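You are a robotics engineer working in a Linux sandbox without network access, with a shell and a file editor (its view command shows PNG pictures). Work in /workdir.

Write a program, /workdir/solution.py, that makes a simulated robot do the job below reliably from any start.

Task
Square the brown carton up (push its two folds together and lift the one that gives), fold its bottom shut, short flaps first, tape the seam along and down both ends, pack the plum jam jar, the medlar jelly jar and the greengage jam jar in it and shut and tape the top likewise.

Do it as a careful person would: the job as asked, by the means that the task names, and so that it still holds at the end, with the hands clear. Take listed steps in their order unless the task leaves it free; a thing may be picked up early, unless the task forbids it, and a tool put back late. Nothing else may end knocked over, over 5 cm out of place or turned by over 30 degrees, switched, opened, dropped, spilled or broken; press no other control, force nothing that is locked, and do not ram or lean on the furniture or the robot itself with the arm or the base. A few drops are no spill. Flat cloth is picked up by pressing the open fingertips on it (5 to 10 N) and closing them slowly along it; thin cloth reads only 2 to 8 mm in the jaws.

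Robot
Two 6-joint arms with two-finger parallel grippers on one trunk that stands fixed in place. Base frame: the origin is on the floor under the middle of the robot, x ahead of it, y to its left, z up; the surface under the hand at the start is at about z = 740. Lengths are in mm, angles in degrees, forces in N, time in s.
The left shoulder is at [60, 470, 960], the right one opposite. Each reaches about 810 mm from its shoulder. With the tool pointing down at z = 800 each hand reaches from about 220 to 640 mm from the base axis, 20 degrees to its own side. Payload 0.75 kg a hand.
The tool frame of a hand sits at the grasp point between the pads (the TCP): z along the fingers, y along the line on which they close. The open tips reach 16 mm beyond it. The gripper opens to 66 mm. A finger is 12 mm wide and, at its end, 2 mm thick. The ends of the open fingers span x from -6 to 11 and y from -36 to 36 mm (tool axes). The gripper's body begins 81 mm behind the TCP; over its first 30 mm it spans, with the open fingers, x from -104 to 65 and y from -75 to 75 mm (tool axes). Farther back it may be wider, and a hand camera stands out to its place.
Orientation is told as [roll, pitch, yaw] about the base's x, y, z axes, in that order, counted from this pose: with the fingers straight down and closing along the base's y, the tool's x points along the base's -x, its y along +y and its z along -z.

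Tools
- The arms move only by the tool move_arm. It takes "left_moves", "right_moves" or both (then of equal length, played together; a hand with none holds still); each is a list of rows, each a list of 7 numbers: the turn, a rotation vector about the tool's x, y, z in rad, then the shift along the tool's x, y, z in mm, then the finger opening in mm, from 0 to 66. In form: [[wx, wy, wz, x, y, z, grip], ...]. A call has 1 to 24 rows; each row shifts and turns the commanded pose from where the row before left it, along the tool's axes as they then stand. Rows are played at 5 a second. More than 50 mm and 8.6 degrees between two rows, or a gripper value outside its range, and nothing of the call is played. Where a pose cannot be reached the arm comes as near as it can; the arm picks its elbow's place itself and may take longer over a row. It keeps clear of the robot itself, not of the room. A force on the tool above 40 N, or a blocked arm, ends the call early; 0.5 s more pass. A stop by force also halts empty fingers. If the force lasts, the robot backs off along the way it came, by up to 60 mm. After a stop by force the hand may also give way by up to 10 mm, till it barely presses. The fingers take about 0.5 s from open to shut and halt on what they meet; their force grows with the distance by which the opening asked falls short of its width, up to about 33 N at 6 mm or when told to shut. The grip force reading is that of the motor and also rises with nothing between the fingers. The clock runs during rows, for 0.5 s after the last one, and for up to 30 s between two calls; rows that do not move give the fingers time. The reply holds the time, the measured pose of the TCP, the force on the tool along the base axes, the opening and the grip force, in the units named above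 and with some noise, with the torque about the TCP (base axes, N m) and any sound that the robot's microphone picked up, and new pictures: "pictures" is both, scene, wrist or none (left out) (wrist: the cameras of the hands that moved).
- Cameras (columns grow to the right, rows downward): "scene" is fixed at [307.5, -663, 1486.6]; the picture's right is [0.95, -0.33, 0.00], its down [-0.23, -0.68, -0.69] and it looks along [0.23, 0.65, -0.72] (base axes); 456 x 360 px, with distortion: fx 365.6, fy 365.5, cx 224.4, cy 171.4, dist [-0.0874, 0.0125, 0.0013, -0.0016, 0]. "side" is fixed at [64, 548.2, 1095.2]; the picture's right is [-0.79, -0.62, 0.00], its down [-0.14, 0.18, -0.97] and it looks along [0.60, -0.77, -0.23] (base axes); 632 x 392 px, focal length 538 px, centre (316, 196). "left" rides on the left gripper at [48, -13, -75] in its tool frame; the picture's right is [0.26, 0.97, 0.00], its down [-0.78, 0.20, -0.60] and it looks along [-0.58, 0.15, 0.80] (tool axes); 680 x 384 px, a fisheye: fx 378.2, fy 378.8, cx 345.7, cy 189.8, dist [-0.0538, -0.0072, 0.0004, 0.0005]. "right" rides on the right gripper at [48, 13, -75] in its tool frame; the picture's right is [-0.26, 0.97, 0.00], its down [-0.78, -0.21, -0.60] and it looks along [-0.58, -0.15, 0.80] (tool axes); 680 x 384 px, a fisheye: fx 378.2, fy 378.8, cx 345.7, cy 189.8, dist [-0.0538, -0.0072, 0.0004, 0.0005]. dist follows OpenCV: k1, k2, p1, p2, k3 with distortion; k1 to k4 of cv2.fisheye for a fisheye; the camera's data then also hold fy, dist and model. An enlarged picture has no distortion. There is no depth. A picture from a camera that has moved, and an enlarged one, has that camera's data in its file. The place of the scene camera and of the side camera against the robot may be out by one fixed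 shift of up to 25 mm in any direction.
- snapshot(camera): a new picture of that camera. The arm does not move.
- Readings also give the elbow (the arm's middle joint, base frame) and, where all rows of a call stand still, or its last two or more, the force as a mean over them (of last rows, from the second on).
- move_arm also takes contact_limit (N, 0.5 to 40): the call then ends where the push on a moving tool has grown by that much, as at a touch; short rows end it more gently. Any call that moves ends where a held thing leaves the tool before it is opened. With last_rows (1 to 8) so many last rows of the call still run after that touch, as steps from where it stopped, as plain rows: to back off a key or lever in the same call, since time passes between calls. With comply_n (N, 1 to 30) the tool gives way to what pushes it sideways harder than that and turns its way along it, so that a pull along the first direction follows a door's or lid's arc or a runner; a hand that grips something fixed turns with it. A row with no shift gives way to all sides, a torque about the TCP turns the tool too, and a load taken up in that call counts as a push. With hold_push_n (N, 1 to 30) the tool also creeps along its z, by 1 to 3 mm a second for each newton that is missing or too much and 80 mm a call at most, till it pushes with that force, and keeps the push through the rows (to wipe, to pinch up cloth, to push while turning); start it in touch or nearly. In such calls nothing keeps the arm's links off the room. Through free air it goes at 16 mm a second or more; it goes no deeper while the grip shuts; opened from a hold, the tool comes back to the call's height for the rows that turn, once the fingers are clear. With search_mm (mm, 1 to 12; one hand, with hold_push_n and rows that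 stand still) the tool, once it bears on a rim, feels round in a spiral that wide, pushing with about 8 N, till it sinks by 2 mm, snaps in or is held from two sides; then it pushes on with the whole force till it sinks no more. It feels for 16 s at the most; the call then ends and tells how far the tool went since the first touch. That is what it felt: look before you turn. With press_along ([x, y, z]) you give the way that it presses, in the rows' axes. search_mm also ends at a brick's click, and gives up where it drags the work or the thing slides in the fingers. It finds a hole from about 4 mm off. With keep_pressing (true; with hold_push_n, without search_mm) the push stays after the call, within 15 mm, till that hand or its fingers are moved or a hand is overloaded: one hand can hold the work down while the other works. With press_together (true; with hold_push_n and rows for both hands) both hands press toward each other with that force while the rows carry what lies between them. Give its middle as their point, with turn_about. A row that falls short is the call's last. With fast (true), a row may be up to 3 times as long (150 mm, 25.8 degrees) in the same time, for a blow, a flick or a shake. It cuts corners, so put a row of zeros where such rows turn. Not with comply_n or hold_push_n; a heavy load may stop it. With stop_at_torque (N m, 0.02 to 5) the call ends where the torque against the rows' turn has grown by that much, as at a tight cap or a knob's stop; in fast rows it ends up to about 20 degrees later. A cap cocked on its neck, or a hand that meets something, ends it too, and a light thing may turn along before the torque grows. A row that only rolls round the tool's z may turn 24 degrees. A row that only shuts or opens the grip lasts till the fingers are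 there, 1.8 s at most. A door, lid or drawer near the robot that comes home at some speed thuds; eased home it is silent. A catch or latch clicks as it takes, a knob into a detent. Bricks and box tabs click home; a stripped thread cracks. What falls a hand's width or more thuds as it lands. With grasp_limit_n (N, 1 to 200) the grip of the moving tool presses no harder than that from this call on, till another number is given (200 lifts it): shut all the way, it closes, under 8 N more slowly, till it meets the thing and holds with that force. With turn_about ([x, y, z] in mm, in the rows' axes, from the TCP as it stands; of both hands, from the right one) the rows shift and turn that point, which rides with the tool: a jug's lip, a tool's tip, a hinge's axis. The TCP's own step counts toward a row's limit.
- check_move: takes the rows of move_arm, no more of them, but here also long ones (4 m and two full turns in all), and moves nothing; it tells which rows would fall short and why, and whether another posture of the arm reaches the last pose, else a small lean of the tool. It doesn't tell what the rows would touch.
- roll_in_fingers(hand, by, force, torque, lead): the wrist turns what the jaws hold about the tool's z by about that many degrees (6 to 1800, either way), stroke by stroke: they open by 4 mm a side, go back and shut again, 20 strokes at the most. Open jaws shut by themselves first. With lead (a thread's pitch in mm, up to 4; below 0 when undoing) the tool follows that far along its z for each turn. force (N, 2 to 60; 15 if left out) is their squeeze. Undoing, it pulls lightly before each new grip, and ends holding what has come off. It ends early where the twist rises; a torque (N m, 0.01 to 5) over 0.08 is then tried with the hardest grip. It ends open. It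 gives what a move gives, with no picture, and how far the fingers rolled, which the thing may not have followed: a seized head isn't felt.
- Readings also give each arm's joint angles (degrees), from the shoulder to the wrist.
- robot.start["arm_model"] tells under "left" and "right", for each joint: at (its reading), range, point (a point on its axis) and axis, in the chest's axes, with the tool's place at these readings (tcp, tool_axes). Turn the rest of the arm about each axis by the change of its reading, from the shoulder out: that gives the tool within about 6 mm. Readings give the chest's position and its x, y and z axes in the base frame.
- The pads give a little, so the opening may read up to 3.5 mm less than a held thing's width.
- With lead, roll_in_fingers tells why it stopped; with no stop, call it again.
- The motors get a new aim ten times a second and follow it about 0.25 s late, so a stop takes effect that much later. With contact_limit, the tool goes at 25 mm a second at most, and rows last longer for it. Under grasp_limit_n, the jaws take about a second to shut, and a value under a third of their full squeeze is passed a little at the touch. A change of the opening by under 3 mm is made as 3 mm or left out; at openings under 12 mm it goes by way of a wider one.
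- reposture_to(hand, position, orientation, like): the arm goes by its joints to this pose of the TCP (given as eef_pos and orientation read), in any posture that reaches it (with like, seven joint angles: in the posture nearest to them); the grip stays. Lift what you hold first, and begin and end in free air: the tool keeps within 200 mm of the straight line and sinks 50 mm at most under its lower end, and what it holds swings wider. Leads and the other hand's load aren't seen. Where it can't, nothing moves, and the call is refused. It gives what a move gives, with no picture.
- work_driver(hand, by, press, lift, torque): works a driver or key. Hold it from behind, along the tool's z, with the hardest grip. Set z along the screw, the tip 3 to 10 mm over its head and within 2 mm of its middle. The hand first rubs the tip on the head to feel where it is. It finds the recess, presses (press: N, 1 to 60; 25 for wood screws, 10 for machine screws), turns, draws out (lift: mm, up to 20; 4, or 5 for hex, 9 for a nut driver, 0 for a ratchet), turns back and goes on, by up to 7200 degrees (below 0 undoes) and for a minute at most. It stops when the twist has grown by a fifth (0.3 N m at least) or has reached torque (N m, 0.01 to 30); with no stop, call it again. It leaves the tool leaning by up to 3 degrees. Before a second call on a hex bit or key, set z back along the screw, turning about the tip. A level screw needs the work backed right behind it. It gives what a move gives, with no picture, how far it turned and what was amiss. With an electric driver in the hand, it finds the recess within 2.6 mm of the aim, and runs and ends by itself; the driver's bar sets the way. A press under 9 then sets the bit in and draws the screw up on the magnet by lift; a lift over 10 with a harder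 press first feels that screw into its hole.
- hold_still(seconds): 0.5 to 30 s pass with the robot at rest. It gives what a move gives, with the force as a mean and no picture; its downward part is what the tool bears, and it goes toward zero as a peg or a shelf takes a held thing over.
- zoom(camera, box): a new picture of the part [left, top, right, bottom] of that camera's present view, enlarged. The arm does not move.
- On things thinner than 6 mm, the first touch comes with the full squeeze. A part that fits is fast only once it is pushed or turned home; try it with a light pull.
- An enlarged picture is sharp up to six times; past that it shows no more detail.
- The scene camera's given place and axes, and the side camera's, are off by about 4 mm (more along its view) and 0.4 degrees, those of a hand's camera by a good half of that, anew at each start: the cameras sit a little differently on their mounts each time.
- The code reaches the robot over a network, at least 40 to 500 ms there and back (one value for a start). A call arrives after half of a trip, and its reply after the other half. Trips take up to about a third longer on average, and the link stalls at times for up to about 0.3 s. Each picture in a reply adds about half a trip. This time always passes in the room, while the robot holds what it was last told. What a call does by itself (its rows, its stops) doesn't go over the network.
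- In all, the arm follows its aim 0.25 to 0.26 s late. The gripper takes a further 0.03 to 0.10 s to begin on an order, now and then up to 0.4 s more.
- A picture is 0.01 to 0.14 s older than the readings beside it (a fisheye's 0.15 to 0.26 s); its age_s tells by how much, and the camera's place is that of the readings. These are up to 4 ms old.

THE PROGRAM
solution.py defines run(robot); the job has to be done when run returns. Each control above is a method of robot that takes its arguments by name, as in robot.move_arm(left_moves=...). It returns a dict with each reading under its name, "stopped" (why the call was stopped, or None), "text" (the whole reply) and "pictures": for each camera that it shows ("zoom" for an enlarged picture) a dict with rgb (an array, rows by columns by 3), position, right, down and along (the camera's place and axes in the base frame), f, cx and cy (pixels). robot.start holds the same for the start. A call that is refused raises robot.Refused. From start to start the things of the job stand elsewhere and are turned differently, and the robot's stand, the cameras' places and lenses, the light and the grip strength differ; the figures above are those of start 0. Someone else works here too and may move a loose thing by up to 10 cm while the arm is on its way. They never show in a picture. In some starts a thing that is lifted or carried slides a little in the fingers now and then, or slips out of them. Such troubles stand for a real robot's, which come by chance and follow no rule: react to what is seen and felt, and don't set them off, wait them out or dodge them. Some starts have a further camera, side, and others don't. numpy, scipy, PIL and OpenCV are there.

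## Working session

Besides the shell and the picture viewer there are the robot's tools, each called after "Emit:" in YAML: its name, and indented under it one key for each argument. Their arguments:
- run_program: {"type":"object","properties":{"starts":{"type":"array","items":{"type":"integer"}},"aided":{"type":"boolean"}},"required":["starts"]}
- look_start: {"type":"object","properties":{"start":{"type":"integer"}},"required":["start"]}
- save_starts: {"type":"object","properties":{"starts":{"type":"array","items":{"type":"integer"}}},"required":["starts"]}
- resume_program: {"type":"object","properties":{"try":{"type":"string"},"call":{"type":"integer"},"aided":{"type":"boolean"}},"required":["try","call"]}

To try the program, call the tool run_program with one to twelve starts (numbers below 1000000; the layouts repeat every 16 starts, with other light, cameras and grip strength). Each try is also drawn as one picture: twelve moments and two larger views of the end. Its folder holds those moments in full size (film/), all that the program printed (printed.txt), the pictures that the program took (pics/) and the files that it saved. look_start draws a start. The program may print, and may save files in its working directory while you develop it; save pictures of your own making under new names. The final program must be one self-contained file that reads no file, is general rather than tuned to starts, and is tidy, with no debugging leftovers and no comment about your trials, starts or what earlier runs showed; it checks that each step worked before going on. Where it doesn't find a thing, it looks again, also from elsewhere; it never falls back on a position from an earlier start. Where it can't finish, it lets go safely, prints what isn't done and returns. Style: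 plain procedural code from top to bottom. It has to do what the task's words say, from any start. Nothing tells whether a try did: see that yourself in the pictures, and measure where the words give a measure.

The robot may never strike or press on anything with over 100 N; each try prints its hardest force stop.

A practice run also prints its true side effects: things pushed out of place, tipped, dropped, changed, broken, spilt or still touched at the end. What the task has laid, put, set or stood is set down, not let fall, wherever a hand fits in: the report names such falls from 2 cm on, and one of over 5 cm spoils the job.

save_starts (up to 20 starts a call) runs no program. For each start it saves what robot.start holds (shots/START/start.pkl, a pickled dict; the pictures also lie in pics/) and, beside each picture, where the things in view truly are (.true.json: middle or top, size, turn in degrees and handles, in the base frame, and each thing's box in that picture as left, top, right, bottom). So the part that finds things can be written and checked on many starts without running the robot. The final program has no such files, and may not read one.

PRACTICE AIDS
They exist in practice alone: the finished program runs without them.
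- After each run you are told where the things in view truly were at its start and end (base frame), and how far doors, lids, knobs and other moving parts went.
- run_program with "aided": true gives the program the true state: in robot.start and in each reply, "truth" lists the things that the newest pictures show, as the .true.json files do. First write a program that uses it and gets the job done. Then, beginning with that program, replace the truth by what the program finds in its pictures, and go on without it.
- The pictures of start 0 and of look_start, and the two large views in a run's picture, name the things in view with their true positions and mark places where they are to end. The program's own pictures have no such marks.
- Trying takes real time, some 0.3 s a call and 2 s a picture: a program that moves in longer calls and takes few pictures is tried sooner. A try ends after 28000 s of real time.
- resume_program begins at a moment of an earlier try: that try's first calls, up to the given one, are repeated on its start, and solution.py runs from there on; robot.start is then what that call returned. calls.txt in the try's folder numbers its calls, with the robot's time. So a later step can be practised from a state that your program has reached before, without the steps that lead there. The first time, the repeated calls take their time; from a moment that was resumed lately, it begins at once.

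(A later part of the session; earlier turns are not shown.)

Emit:
run_program:
  starts: [15,139,6,201,204,205,207,209,210,212]
  aided: true

```text
start 15: the program ran to its end; ended at 1742 s after 912 calls; force stops 0; side effects: none; picture: runs/082_start15/film.png
truly, at the start (base frame, mm): brown carton middle [305.0, -30.0, 742.0], turned -90.0 degrees; plum jam jar middle [423.0, 109.0, 772.0], turned -175.0 degrees; brown carton inside top [263.0, -30.0, 813.0], turned -90.0 degrees; medlar jelly jar middle [442.0, 321.0, 772.0], turned -161.0 degrees; greengage jam jar middle [529.0, 125.0, 772.0], turned -35.0 degrees; brown carton left wall middle [305.0, 0.0, 748.0], turned to 2.0 degrees (shut 90.0, open 0.0); brown carton left bottom flap middle [225.0, 0.0, 748.0], turned to 0.0 degrees (shut 90.0, open 0.0); brown carton front bottom flap middle [221.0, -30.0, 742.0], turned to 0.0 degrees (shut 90.0, open 0.0); brown carton back wall middle [305.0, -170.0, 751.0], turned to 178.0 degrees (shut 90.0, open 0.0); brown carton back bottom flap middle [221.0, -170.0, 751.0], turned to 0.0 degrees (shut 90.0, open 0.0); brown carton left top flap middle [385.0, 0.0, 748.0], turned to 0.0 degrees (shut 90.0, open 0.0); brown carton front top flap middle [389.0, -30.0, 742.0], turned to 0.0 degrees (shut 90.0, open 0.0); brown carton right wall middle [305.0, -200.0, 744.0], turned to 2.0 degrees (shut 90.0, open 0.0); brown carton back top flap middle [389.0, -170.0, 751.0], turned to 0.0 degrees (shut 90.0, open 0.0); brown carton right bottom flap middle [225.0, -200.0, 744.0], turned to -0.0 degrees (shut 90.0, open 0.0); brown carton right top flap middle [385.0, -200.0, 744.0], turned to -0.0 degrees (shut 90.0, open 0.0)
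truly, at the end (base frame, mm): brown carton middle [316.0, -179.0, 790.0], turned 151.0 degrees; brown carton inside top [350.0, -116.0, 748.0], turned 151.0 degrees
truly, parts that move: brown carton left wall turns from 90 (shut) to 0 (open) degrees: 2 at the start, 2 to 135 on the way, 89.6 at the end; brown carton left bottom flap turns from 90 (shut) to 0 (open) degrees: 0 at the start, -4.4 to 104.8 on the way, 89.7 at the end; brown carton front bottom flap turns from 90 (shut) to 0 (open) degrees: 0 at the start, -0.9 to 90.3 on the way, 90 at the end; brown carton back wall turns from 90 (shut) to 0 (open) degrees: 178 at the start, 45 to 178 on the way, 90.4 at the end; brown carton back bottom flap turns from 90 (shut) to 0 (open) degrees: 0 at the start, -1.1 to 90.3 on the way, 90 at the end; brown carton left top flap turns from 90 (shut) to 0 (open) degrees: 0 at the start, 0 to 105.3 on the way, 90 at the end; brown carton front top flap turns from 90 (shut) to 0 (open) degrees: 0 at the start, -0.7 to 90.4 on the way, 90.2 at the end; brown carton right wall turns from 90 (shut) to 0 (open) degrees: 2 at the start, 2 to 135 on the way, 89.6 at the end
Trouble: the arm has no room or reach for a step.
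The carton is packed and taped.

start 139: the program ran to its end; ended at 2484 s after 1238 calls; force stops 0; side effects: none; picture: runs/082_start139/film.png
truly, at the start (base frame, mm): brown carton middle [463.0, -119.0, 742.0], turned -82.0 degrees; plum jam jar middle [545.0, 98.0, 772.0], turned -124.0 degrees; brown carton inside top [421.0, -125.0, 813.0], turned -82.0 degrees; medlar jelly jar middle [399.0, 36.0, 772.0], turned -115.0 degrees; greengage jam jar middle [354.0, 118.0, 772.0], turned 81.0 degrees; brown carton left bottom flap middle [380.0, -100.0, 748.0], turned to 0.0 degrees (shut 90.0, open 0.0); brown carton front bottom flap middle [380.0, -130.0, 742.0], turned to 0.0 degrees (shut 90.0, open 0.0); brown carton back bottom flap middle [398.0, -269.0, 751.0], turned to 0.0 degrees (shut 90.0, open 0.0); brown carton left wall middle [459.0, -89.0, 748.0], turned to 2.0 degrees (shut 90.0, open 0.0); brown carton right bottom flap middle [406.0, -298.0, 744.0], turned to -0.0 degrees (shut 90.0, open 0.0); brown carton back wall middle [482.0, -258.0, 751.0], turned to 178.0 degrees (shut 90.0, open 0.0); brown carton left top flap middle [539.0, -79.0, 748.0], turned to 0.0 degrees (shut 90.0, open 0.0); brown carton front top flap middle [546.0, -108.0, 742.0], turned to 0.0 degrees (shut 90.0, open 0.0); brown carton back top flap middle [565.0, -247.0, 751.0], turned to 0.0 degrees (shut 90.0, open 0.0)
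truly, at the end (base frame, mm): brown carton middle [329.0, -183.0, 790.0], turned 153.0 degrees
truly, parts that move: brown carton left bottom flap turns from 90 (shut) to 0 (open) degrees: 0 at the start, -3.6 to 106 on the way, 89.7 at the end; brown carton front bottom flap turns from 90 (shut) to 0 (open) degrees: 0 at the start, -1.6 to 90.3 on the way, 90 at the end; brown carton back bottom flap turns from 90 (shut) to 0 (open) degrees: 0 at the start, -2.1 to 90.3 on the way, 90 at the end; brown carton left wall turns from 90 (shut) to 0 (open) degrees: 2 at the start, 2 to 135 on the way, 91.8 at the end; brown carton right bottom flap turns from 90 (shut) to 0 (open) degrees: -0 at the start, -0 to 106.1 on the way, 89.7 at the end; brown carton back wall turns from 90 (shut) to 0 (open) degrees: 178 at the start, 45 to 178 on the way, 88.2 at the end; brown carton left top flap turns from 90 (shut) to 0 (open) degrees: 0 at the start, 0 to 105.6 on the way, 90 at the end; brown carton front top flap turns from 90 (shut) to 0 (open) degrees: 0 at the start, -1.7 to 90.4 on the way, 90.1 at the end
Trouble: the tape does not cover the seam and both ends.
Trouble: the tape does not cover the seam and both ends.
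The carton is packed and taped.

start 6: the program ran to its end; ended at 1608 s after 925 calls; force stops 0; side effects: none; picture: runs/082_start6/film.png
truly, at the start (base frame, mm): brown carton middle [268.0, -156.0, 742.0], turned -92.0 degrees; plum jam jar middle [379.0, 238.0, 772.0], turned -120.0 degrees; brown carton inside top [226.0, -154.0, 813.0], turned -92.0 degrees; medlar jelly jar middle [323.0, 158.0, 772.0], turned -87.0 degrees; greengage jam jar middle [417.0, 37.0, 772.0], turned 110.0 degrees; brown carton left top flap middle [349.0, -129.0, 748.0], turned to 0.0 degrees (shut 90.0, open 0.0); brown carton left wall middle [270.0, -126.0, 748.0], turned to 2.0 degrees (shut 90.0, open 0.0); brown carton front top flap middle [352.0, -159.0, 742.0], turned to 0.0 degrees (shut 90.0, open 0.0); brown carton left bottom flap middle [190.0, -122.0, 748.0], turned to 0.0 degrees (shut 90.0, open 0.0); brown carton back top flap middle [347.0, -299.0, 751.0], turned to 0.0 degrees (shut 90.0, open 0.0); brown carton back wall middle [263.0, -295.0, 751.0], turned to 178.0 degrees (shut 90.0, open 0.0); brown carton front bottom flap middle [185.0, -152.0, 742.0], turned to 0.0 degrees (shut 90.0, open 0.0); brown carton right top flap middle [342.0, -329.0, 744.0], turned to -0.0 degrees (shut 90.0, open 0.0); brown carton right wall middle [262.0, -326.0, 744.0], turned to 2.0 degrees (shut 90.0, open 0.0); leaflet middle [610.0, -202.0, 873.0], turned -86.0 degrees; brown carton back bottom flap middle [179.0, -292.0, 751.0], turned to 0.0 degrees (shut 90.0, open 0.0)
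truly, at the end (base frame, mm): brown carton middle [321.0, -178.0, 790.0], turned 154.0 degrees
truly, parts that move: brown carton left top flap turns from 90 (shut) to 0 (open) degrees: 0 at the start, 0 to 101.9 on the way, 90 at the end; brown carton left wall turns from 90 (shut) to 0 (open) degrees: 2 at the start, 2 to 135 on the way, 88.9 at the end; brown carton front top flap turns from 90 (shut) to 0 (open) degrees: 0 at the start, -3.4 to 90.3 on the way, 90.2 at the end; brown carton left bottom flap turns from 90 (shut) to 0 (open) degrees: 0 at the start, -3.5 to 104.2 on the way, 89.7 at the end; brown carton back top flap turns from 90 (shut) to 0 (open) degrees: 0 at the start, -1.7 to 90.4 on the way, 90.3 at the end; brown carton back wall turns from 90 (shut) to 0 (open) degrees: 178 at the start, 45 to 178 on the way, 91.1 at the end; brown carton front bottom flap turns from 90 (shut) to 0 (open) degrees: 0 at the start, -0.9 to 90.4 on the way, 90 at the end; brown carton right top flap turns from 90 (shut) to 0 (open) degrees: -0 at the start, -0 to 105.1 on the way, 90 at the end
The carton is packed and taped.

start 201: the program ran to its end; ended at 1635 s after 933 calls; force stops 0; side effects: none; picture: runs/082_start201/film.png
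truly, at the start (base frame, mm): brown carton middle [405.0, -180.0, 742.0], turned -90.0 degrees; plum jam jar middle [334.0, 20.0, 772.0], turned 50.0 degrees; brown carton inside top [363.0, -180.0, 813.0], turned -90.0 degrees; medlar jelly jar middle [402.0, 155.0, 772.0], turned -104.0 degrees; greengage jam jar middle [612.0, -48.0, 772.0], turned 80.0 degrees; brown carton left bottom flap middle [325.0, -150.0, 748.0], turned to 0.0 degrees (shut 90.0, open 0.0); brown carton back wall middle [405.0, -320.0, 751.0], turned to 178.0 degrees (shut 90.0, open 0.0); brown carton back bottom flap middle [321.0, -320.0, 751.0], turned to 0.0 degrees (shut 90.0, open 0.0); brown carton left wall middle [405.0, -150.0, 748.0], turned to 2.0 degrees (shut 90.0, open 0.0); brown carton right wall middle [405.0, -350.0, 744.0], turned to 2.0 degrees (shut 90.0, open 0.0); brown carton right bottom flap middle [325.0, -350.0, 744.0], turned to -0.0 degrees (shut 90.0, open 0.0); brown carton front bottom flap middle [321.0, -180.0, 742.0], turned to 0.0 degrees (shut 90.0, open 0.0); brown carton back top flap middle [489.0, -320.0, 751.0], turned to 0.0 degrees (shut 90.0, open 0.0); brown carton left top flap middle [485.0, -150.0, 748.0], turned to 0.0 degrees (shut 90.0, open 0.0); brown carton right top flap middle [485.0, -350.0, 744.0], turned to -0.0 degrees (shut 90.0, open 0.0); brown carton front top flap middle [489.0, -180.0, 742.0], turned to 0.0 degrees (shut 90.0, open 0.0)
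truly, at the end (base frame, mm): brown carton middle [330.0, -173.0, 790.0], turned 153.0 degrees
truly, parts that move: brown carton left bottom flap turns from 90 (shut) to 0 (open) degrees: 0 at the start, -4.4 to 104.3 on the way, 89.7 at the end; brown carton back wall turns from 90 (shut) to 0 (open) degrees: 178 at the start, 45 to 178 on the way, 92.7 at the end; brown carton back bottom flap turns from 90 (shut) to 0 (open) degrees: 0 at the start, -0.9 to 90.3 on the way, 90 at the end; brown carton left wall turns from 90 (shut) to 0 (open) degrees: 2 at the start, 2 to 135 on the way, 87.3 at the end; brown carton right wall turns from 90 (shut) to 0 (open) degrees: 2 at the start, 2 to 135 on the way, 87.3 at the end; brown carton right bottom flap turns from 90 (shut) to 0 (open) degrees: -0 at the start, -0 to 110.4 on the way, 89.7 at the end; brown carton front bottom flap turns from 90 (shut) to 0 (open) degrees: 0 at the start, -0.6 to 90.3 on the way, 90 at the end; brown carton back top flap turns from 90 (shut) to 0 (open) degrees: 0 at the start, -3.7 to 90.4 on the way, 90.3 at the end
The carton is packed and taped.

start 204: the program did not end by itself; ended at 103 s after 57 calls; force stops 0; side effects: none; picture: runs/082_start204/film.png
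truly, at the start (base frame, mm): brown carton middle [476.0, -116.0, 742.0], turned -98.0 degrees; plum jam jar middle [483.0, 85.0, 772.0], turned 6.0 degrees; brown carton inside top [435.0, -110.0, 813.0], turned -98.0 degrees; medlar jelly jar middle [362.0, 207.0, 772.0], turned -20.0 degrees; greengage jam jar middle [559.0, 124.0, 772.0], turned -9.0 degrees; brown carton left bottom flap middle [401.0, -75.0, 748.0], turned to 0.0 degrees (shut 90.0, open 0.0); brown carton front bottom flap middle [393.0, -104.0, 742.0], turned to 0.0 degrees (shut 90.0, open 0.0); brown carton back bottom flap middle [373.0, -242.0, 751.0], turned to 0.0 degrees (shut 90.0, open 0.0); brown carton left wall middle [481.0, -86.0, 748.0], turned to 2.0 degrees (shut 90.0, open 0.0); brown carton back wall middle [456.0, -254.0, 751.0], turned to 178.0 degrees (shut 90.0, open 0.0); brown carton left top flap middle [560.0, -97.0, 748.0], turned to 0.0 degrees (shut 90.0, open 0.0); brown carton front top flap middle [559.0, -128.0, 742.0], turned to 0.0 degrees (shut 90.0, open 0.0)
truly, at the end (base frame, mm): brown carton middle [476.0, -116.0, 742.0], turned -98.0 degrees; plum jam jar middle [483.0, 85.0, 772.0], turned 6.0 degrees; brown carton inside top [435.0, -110.0, 813.0], turned -98.0 degrees; medlar jelly jar middle [362.0, 207.0, 772.0], turned -20.0 degrees; greengage jam jar middle [559.0, 124.0, 772.0], turned -9.0 degrees
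truly, parts that move: brown carton left bottom flap turns from 90 (shut) to 0 (open) degrees: 0 at the start, 0 to 0 on the way, 0 at the end; brown carton front bottom flap turns from 90 (shut) to 0 (open) degrees: 0 at the start, 0 to 0 on the way, 0 at the end; brown carton back bottom flap turns from 90 (shut) to 0 (open) degrees: 0 at the start, 0 to 0 on the way, 0 at the end; brown carton left wall turns from 90 (shut) to 0 (open) degrees: 2 at the start, 2 to 2 on the way, 2 at the end; brown carton back wall turns from 90 (shut) to 0 (open) degrees: 178 at the start, 178 to 178 on the way, 178 at the end; brown carton left top flap turns from 90 (shut) to 0 (open) degrees: 0 at the start, 0 to 0 on the way, 0 at the end; brown carton front top flap turns from 90 (shut) to 0 (open) degrees: 0 at the start, 0 to 0 on the way, 0 at the end; brown carton back top flap turns from 90 (shut) to 0 (open) degrees: 0 at the start, 0 to 0 on the way, 0 at the end

start 205: the program ran to its end; ended at 1970 s after 1100 calls; force stops 0; side effects: none; picture: runs/082_start205/film.png
truly, at the start (base frame, mm): brown carton middle [359.0, -215.0, 742.0], turned -6.0 degrees; plum jam jar middle [404.0, -14.0, 772.0], turned 19.0 degrees; brown carton inside top [354.0, -256.0, 813.0], turned -6.0 degrees; medlar jelly jar middle [434.0, 85.0, 772.0], turned -146.0 degrees; greengage jam jar middle [553.0, 38.0, 772.0], turned -20.0 degrees; brown carton left wall middle [329.0, -211.0, 748.0], turned to 2.0 degrees (shut 90.0, open 0.0); brown carton left bottom flap middle [320.0, -291.0, 748.0], turned to 0.0 degrees (shut 90.0, open 0.0); brown carton left top flap middle [338.0, -132.0, 748.0], turned to 0.0 degrees (shut 90.0, open 0.0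); brown carton front bottom flap middle [349.0, -298.0, 742.0], turned to 0.0 degrees (shut 90.0, open 0.0); brown carton front top flap middle [368.0, -131.0, 742.0], turned to 0.0 degrees (shut 90.0, open 0.0); brown carton back wall middle [498.0, -230.0, 751.0], turned to 178.0 degrees (shut 90.0, open 0.0); brown carton back bottom flap middle [488.0, -314.0, 751.0], turned to 0.0 degrees (shut 90.0, open 0.0); brown carton back top flap middle [507.0, -147.0, 751.0], turned to 0.0 degrees (shut 90.0, open 0.0); brown carton right bottom flap middle [519.0, -313.0, 744.0], turned to -0.0 degrees (shut 90.0, open 0.0); red tape gun middle [405.0, -503.0, 769.0], turned -7.0 degrees
truly, at the end (base frame, mm): brown carton middle [333.0, -178.0, 790.0], turned 151.0 degrees
truly, parts that move: brown carton left wall turns from 90 (shut) to 0 (open) degrees: 2 at the start, 2 to 135 on the way, 87.3 at the end; brown carton left bottom flap turns from 90 (shut) to 0 (open) degrees: 0 at the start, -4.5 to 105.5 on the way, 89.7 at the end; brown carton left top flap turns from 90 (shut) to 0 (open) degrees: 0 at the start, 0 to 102.5 on the way, 90 at the end; brown carton front bottom flap turns from 90 (shut) to 0 (open) degrees: 0 at the start, 0 to 90.4 on the way, 90 at the end; brown carton front top flap turns from 90 (shut) to 0 (open) degrees: 0 at the start, -0.5 to 90.4 on the way, 90.2 at the end; brown carton back wall turns from 90 (shut) to 0 (open) degrees: 178 at the start, 45 to 178 on the way, 92.7 at the end; brown carton back bottom flap turns from 90 (shut) to 0 (open) degrees: 0 at the start, -0.1 to 90.4 on the way, 90 at the end; brown carton back top flap turns from 90 (shut) to 0 (open) degrees: 0 at the start, -2.7 to 90.4 on the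 way, 90.3 at the end
Trouble: the tape does not cover the seam and both ends.
The carton is packed and taped.

start 207: the program ran to its end; ended at 2175 s after 1056 calls; force stops 1, the hardest at 43 N; side effects: none; picture: runs/082_start207/film.png
truly, at the start (base frame, mm): brown carton middle [305.0, -30.0, 742.0], turned -90.0 degrees; plum jam jar middle [423.0, 109.0, 772.0], turned -175.0 degrees; brown carton inside top [263.0, -30.0, 813.0], turned -90.0 degrees; medlar jelly jar middle [442.0, 321.0, 772.0], turned -161.0 degrees; greengage jam jar middle [529.0, 125.0, 772.0], turned -35.0 degrees; brown carton left wall middle [305.0, 0.0, 748.0], turned to 2.0 degrees (shut 90.0, open 0.0); brown carton left bottom flap middle [225.0, 0.0, 748.0], turned to 0.0 degrees (shut 90.0, open 0.0); brown carton front bottom flap middle [221.0, -30.0, 742.0], turned to 0.0 degrees (shut 90.0, open 0.0); brown carton back wall middle [305.0, -170.0, 751.0], turned to 178.0 degrees (shut 90.0, open 0.0); brown carton back bottom flap middle [221.0, -170.0, 751.0], turned to 0.0 degrees (shut 90.0, open 0.0); brown carton left top flap middle [385.0, 0.0, 748.0], turned to 0.0 degrees (shut 90.0, open 0.0); brown carton front top flap middle [389.0, -30.0, 742.0], turned to 0.0 degrees (shut 90.0, open 0.0); brown carton right wall middle [305.0, -200.0, 744.0], turned to 2.0 degrees (shut 90.0, open 0.0); brown carton back top flap middle [389.0, -170.0, 751.0], turned to 0.0 degrees (shut 90.0, open 0.0); brown carton right bottom flap middle [225.0, -200.0, 744.0], turned to -0.0 degrees (shut 90.0, open 0.0); brown carton right top flap middle [385.0, -200.0, 744.0], turned to -0.0 degrees (shut 90.0, open 0.0)
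truly, at the end (base frame, mm): brown carton middle [316.0, -176.0, 790.0], turned 153.0 degrees; brown carton inside top [348.0, -112.0, 748.0], turned 153.0 degrees
truly, parts that move: brown carton left wall turns from 90 (shut) to 0 (open) degrees: 2 at the start, 2 to 135 on the way, 91.3 at the end; brown carton left bottom flap turns from 90 (shut) to 0 (open) degrees: 0 at the start, -4.3 to 109.9 on the way, 89.7 at the end; brown carton front bottom flap turns from 90 (shut) to 0 (open) degrees: 0 at the start, 0 to 90.4 on the way, 90 at the end; brown carton back wall turns from 90 (shut) to 0 (open) degrees: 178 at the start, 45 to 178 on the way, 88.7 at the end; brown carton back bottom flap turns from 90 (shut) to 0 (open) degrees: 0 at the start, -0.1 to 90.4 on the way, 90 at the end; brown carton left top flap turns from 90 (shut) to 0 (open) degrees: 0 at the start, 0 to 105.5 on the way, 90 at the end; brown carton front top flap turns from 90 (shut) to 0 (open) degrees: 0 at the start, -0.6 to 90.4 on the way, 90.2 at the end; brown carton right wall turns from 90 (shut) to 0 (open) degrees: 2 at the start, 2 to 135 on the way, 91.3 at the end
Trouble: the fingers have missed the jar.
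Trouble: the tape does not cover the seam and both ends.
The carton is packed and taped.

start 209: the program ran to its end; ended at 1566 s after 899 calls; force stops 0; side effects: none; picture: runs/082_start209/film.png
truly, at the start (base frame, mm): brown carton middle [379.0, -160.0, 742.0], turned -85.0 degrees; plum jam jar middle [295.0, 57.0, 772.0], turned -99.0 degrees; brown carton inside top [337.0, -163.0, 813.0], turned -85.0 degrees; medlar jelly jar middle [396.0, 198.0, 772.0], turned 4.0 degrees; greengage jam jar middle [448.0, 3.0, 772.0], turned -42.0 degrees; brown carton back wall middle [391.0, -299.0, 751.0], turned to 178.0 degrees (shut 90.0, open 0.0); brown carton back bottom flap middle [307.0, -306.0, 751.0], turned to 0.0 degrees (shut 90.0, open 0.0); brown carton front bottom flap middle [295.0, -167.0, 742.0], turned to 0.0 degrees (shut 90.0, open 0.0); brown carton left wall middle [376.0, -130.0, 748.0], turned to 2.0 degrees (shut 90.0, open 0.0); brown carton left bottom flap middle [297.0, -137.0, 748.0], turned to 0.0 degrees (shut 90.0, open 0.0); brown carton back top flap middle [474.0, -292.0, 751.0], turned to 0.0 degrees (shut 90.0, open 0.0); brown carton front top flap middle [463.0, -153.0, 742.0], turned to 0.0 degrees (shut 90.0, open 0.0); brown carton left top flap middle [456.0, -123.0, 748.0], turned to 0.0 degrees (shut 90.0, open 0.0); leaflet middle [701.0, -163.0, 873.0], turned -98.0 degrees
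truly, at the end (base frame, mm): brown carton middle [328.0, -179.0, 790.0], turned 151.0 degrees
truly, parts that move: brown carton back wall turns from 90 (shut) to 0 (open) degrees: 178 at the start, 45 to 178 on the way, 92.7 at the end; brown carton back bottom flap turns from 90 (shut) to 0 (open) degrees: 0 at the start, -0.4 to 90.4 on the way, 90 at the end; brown carton front bottom flap turns from 90 (shut) to 0 (open) degrees: 0 at the start, 0 to 90.4 on the way, 90 at the end; brown carton left wall turns from 90 (shut) to 0 (open) degrees: 2 at the start, 2 to 135 on the way, 87.3 at the end; brown carton left bottom flap turns from 90 (shut) to 0 (open) degrees: 0 at the start, -3.3 to 105.6 on the way, 89.7 at the end; brown carton back top flap turns from 90 (shut) to 0 (open) degrees: 0 at the start, -2.2 to 90.3 on the way, 90.3 at the end; brown carton front top flap turns from 90 (shut) to 0 (open) degrees: 0 at the start, -2.2 to 90.4 on the way, 90.2 at the end; brown carton left top flap turns from 90 (shut) to 0 (open) degrees: 0 at the start, 0 to 104.2 on the way, 90 at the end
The carton is packed and taped.

start 210: the program ran to its end; ended at 1855 s after 903 calls; force stops 0; side effects: none; picture: runs/082_start210/film.png
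truly, at the start (base frame, mm): brown carton middle [429.0, -66.0, 742.0], turned -78.0 degrees; plum jam jar middle [284.0, 167.0, 772.0], turned -147.0 degrees; brown carton inside top [388.0, -75.0, 813.0], turned -78.0 degrees; medlar jelly jar middle [421.0, 375.0, 772.0], turned 125.0 degrees; greengage jam jar middle [491.0, 258.0, 772.0], turned -63.0 degrees; brown carton left bottom flap middle [345.0, -53.0, 748.0], turned to 0.0 degrees (shut 90.0, open 0.0); brown carton front bottom flap middle [347.0, -83.0, 742.0], turned to 0.0 degrees (shut 90.0, open 0.0); brown carton left wall middle [423.0, -36.0, 748.0], turned to 2.0 degrees (shut 90.0, open 0.0); brown carton back bottom flap middle [377.0, -220.0, 751.0], turned to 0.0 degrees (shut 90.0, open 0.0); brown carton left top flap middle [501.0, -20.0, 748.0], turned to 0.0 degrees (shut 90.0, open 0.0); brown carton back wall middle [458.0, -203.0, 751.0], turned to 178.0 degrees (shut 90.0, open 0.0); brown carton right bottom flap middle [387.0, -249.0, 744.0], turned to -0.0 degrees (shut 90.0, open 0.0); brown carton front top flap middle [511.0, -48.0, 742.0], turned to 0.0 degrees (shut 90.0, open 0.0); brown carton back top flap middle [540.0, -185.0, 751.0], turned to 0.0 degrees (shut 90.0, open 0.0)
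truly, at the end (base frame, mm): brown carton middle [326.0, -181.0, 790.0], turned 151.0 degrees
truly, parts that move: brown carton left bottom flap turns from 90 (shut) to 0 (open) degrees: 0 at the start, -4.1 to 103.7 on the way, 89.7 at the end; brown carton front bottom flap turns from 90 (shut) to 0 (open) degrees: 0 at the start, -0.3 to 90.3 on the way, 90 at the end; brown carton left wall turns from 90 (shut) to 0 (open) degrees: 2 at the start, 2 to 135 on the way, 87.3 at the end; brown carton back bottom flap turns from 90 (shut) to 0 (open) degrees: 0 at the start, -0.7 to 90.3 on the way, 90 at the end; brown carton left top flap turns from 90 (shut) to 0 (open) degrees: 0 at the start, 0 to 105.7 on the way, 90 at the end; brown carton back wall turns from 90 (shut) to 0 (open) degrees: 178 at the start, 45 to 178 on the way, 92.7 at the end; brown carton right bottom flap turns from 90 (shut) to 0 (open) degrees: -0 at the start, -0 to 105.7 on the way, 89.7 at the end; brown carton front top flap turns from 90 (shut) to 0 (open) degrees: 0 at the start, -4.7 to 90.4 on the way, 90.2 at the end
The carton is packed and taped.

start 212: the program ran to its end; ended at 1737 s after 971 calls; force stops 0; side effects: none; picture: runs/082_start212/film.png
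truly, at the start (base frame, mm): brown carton middle [395.0, 4.0, 742.0], turned -79.0 degrees; plum jam jar middle [576.0, 185.0, 772.0], turned -12.0 degrees; brown carton inside top [353.0, -4.0, 813.0], turned -79.0 degrees; medlar jelly jar middle [343.0, 278.0, 772.0], turned -140.0 degrees; greengage jam jar middle [433.0, 246.0, 772.0], turned 154.0 degrees; brown carton front bottom flap middle [312.0, -12.0, 742.0], turned to 0.0 degrees (shut 90.0, open 0.0); brown carton left bottom flap middle [310.0, 18.0, 748.0], turned to 0.0 degrees (shut 90.0, open 0.0); brown carton back bottom flap middle [339.0, -149.0, 751.0], turned to 0.0 degrees (shut 90.0, open 0.0); brown carton left wall middle [389.0, 33.0, 748.0], turned to 2.0 degrees (shut 90.0, open 0.0); brown carton back wall middle [421.0, -134.0, 751.0], turned to 178.0 degrees (shut 90.0, open 0.0); brown carton right bottom flap middle [348.0, -178.0, 744.0], turned to -0.0 degrees (shut 90.0, open 0.0); brown carton right wall middle [427.0, -163.0, 744.0], turned to 2.0 degrees (shut 90.0, open 0.0); brown carton left top flap middle [467.0, 49.0, 748.0], turned to 0.0 degrees (shut 90.0, open 0.0); brown carton front top flap middle [477.0, 20.0, 742.0], turned to 0.0 degrees (shut 90.0, open 0.0); brown carton back top flap middle [503.0, -118.0, 751.0], turned to 0.0 degrees (shut 90.0, open 0.0); brown carton right top flap middle [505.0, -148.0, 744.0], turned to -0.0 degrees (shut 90.0, open 0.0)
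truly, at the end (base frame, mm): brown carton middle [329.0, -181.0, 790.0], turned 152.0 degrees
truly, parts that move: brown carton front bottom flap turns from 90 (shut) to 0 (open) degrees: 0 at the start, -1.8 to 90.3 on the way, 90 at the end; brown carton left bottom flap turns from 90 (shut) to 0 (open) degrees: 0 at the start, -4.3 to 100.5 on the way, 89.7 at the end; brown carton back bottom flap turns from 90 (shut) to 0 (open) degrees: 0 at the start, -1.6 to 90.4 on the way, 90 at the end; brown carton left wall turns from 90 (shut) to 0 (open) degrees: 2 at the start, 2 to 135 on the way, 89.6 at the end; brown carton back wall turns from 90 (shut) to 0 (open) degrees: 178 at the start, 45 to 178 on the way, 90.4 at the end; brown carton right bottom flap turns from 90 (shut) to 0 (open) degrees: -0 at the start, -0 to 106.3 on the way, 89.7 at the end; brown carton right wall turns from 90 (shut) to 0 (open) degrees: 2 at the start, 2 to 135 on the way, 89.6 at the end; brown carton left top flap turns from 90 (shut) to 0 (open) degrees: 0 at the start, -0.1 to 103.4 on the way, 90 at the end
Trouble: the tape gun has slipped out of the fingers.
The carton is packed and taped.
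```

```bash
cd /workdir; ls runs/082_start204 | tr '\n' ' '; cat runs/082_start204/log.txt runs/082_start204/printed.txt | tail; tail -4 runs/082_start204/calls.txt; ls -la --time-style=full-iso runs/082_start204/v01[456].pkl runs/082_start204/film.png; df -h /workdir /tmp | tail -2; du -sh runs; free -m
```

```text
calls.txt film film.png log.txt pics printed.txt solution.py v001.pkl v002.pkl v003.pkl v004.pkl v005.pkl v006.pkl v007.pkl v008.pkl v009.pkl v010.pkl v011.pkl v012.pkl v013.pkl v014.pkl v015.pkl v016.pkl calibrated (469 -185 -98) 6 (-0.16 0.39 -0.34 0.24 -0 2.6) (0.65 0.02 -0.14 -1.8 -0.46 -0.95)
54 98.2 s move_arm
55 99.3 s hold_still
56 99.4 s snapshot
57 102.9 s move_arm
-rw-r--r-- 1 agent agent 1313120 1970-01-01 00:00:00.000000000 +0000 runs/082_start204/film.png
-rw-r--r-- 1 agent agent  788928 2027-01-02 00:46:10.826994049 +0000 runs/082_start204/v014.pkl
-rw-r--r-- 1 agent agent  788966 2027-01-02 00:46:18.128164819 +0000 runs/082_start204/v015.pkl
-rw-r--r-- 1 agent agent  788802 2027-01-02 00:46:22.490962410 +0000 runs/082_start204/v016.pkl
/dev/vda        252G   12G   70G  15% /
/dev/vda        252G   12G   70G  15% /
9.5G	runs
               total        used        free      shared  buff/cache   available
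Mem:            3984         333        3705          13         138        3650
Swap:              0           0           0
```

```bash
cd /workdir && ls src dev && wc -l src/* && free -m
```

```text
dev:
dr.sh
dry.py
e1.py
e10.py
e11.py
e12.py
e13.py
e14.py
e15.py
e16.py
e17.py
e2.py
e3.py
e4.py
e5.py
e6.py
e6b.py
e7.py
e8.py
e9.py
ed.py
ev.py
expo.py
fake.py
final.py
fk.sh
gunmap.py
h.py
last.sh
lib.py
lib0.py
mk.py
mont.py
off.py
ortho.py
ov.py
reach.py
sg.py
show.sh
sv.py
tp.py
tr.py
vis.py
vm.py
x1.py
x10.py
x11.py
x12.py
x13.py
x14.py
x15.py
x16.py
x2.py
x3.py
x30.py
x31.py
x32.py
x4.py
x5.py
x6.py
x7.py
x8.py
x9.py
xb.py
xg.py
xr.py
y1.py
y2.py
y3.py
y4.py
yt.py
z1.py
z2.py
z3.py
z4.py
zf.py

src:
a_base.py
b_motion.py
c_vision.py
d_looking.py
d_start.py
d_up.py
e_box.py
f_flaps.py
g_jars.py
h_tape.py
i_job.py
   207 src/a_base.py
   316 src/b_motion.py
   430 src/c_vision.py
   116 src/d_looking.py
    89 src/d_start.py
   207 src/d_up.py
   133 src/e_box.py
   152 src/f_flaps.py
   231 src/g_jars.py
   378 src/h_tape.py
    71 src/i_job.py
  2330 total
               total        used        free      shared  buff/cache   available
Mem:            3984         336        3701          13         142        3648
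Swap:              0           0           0
```

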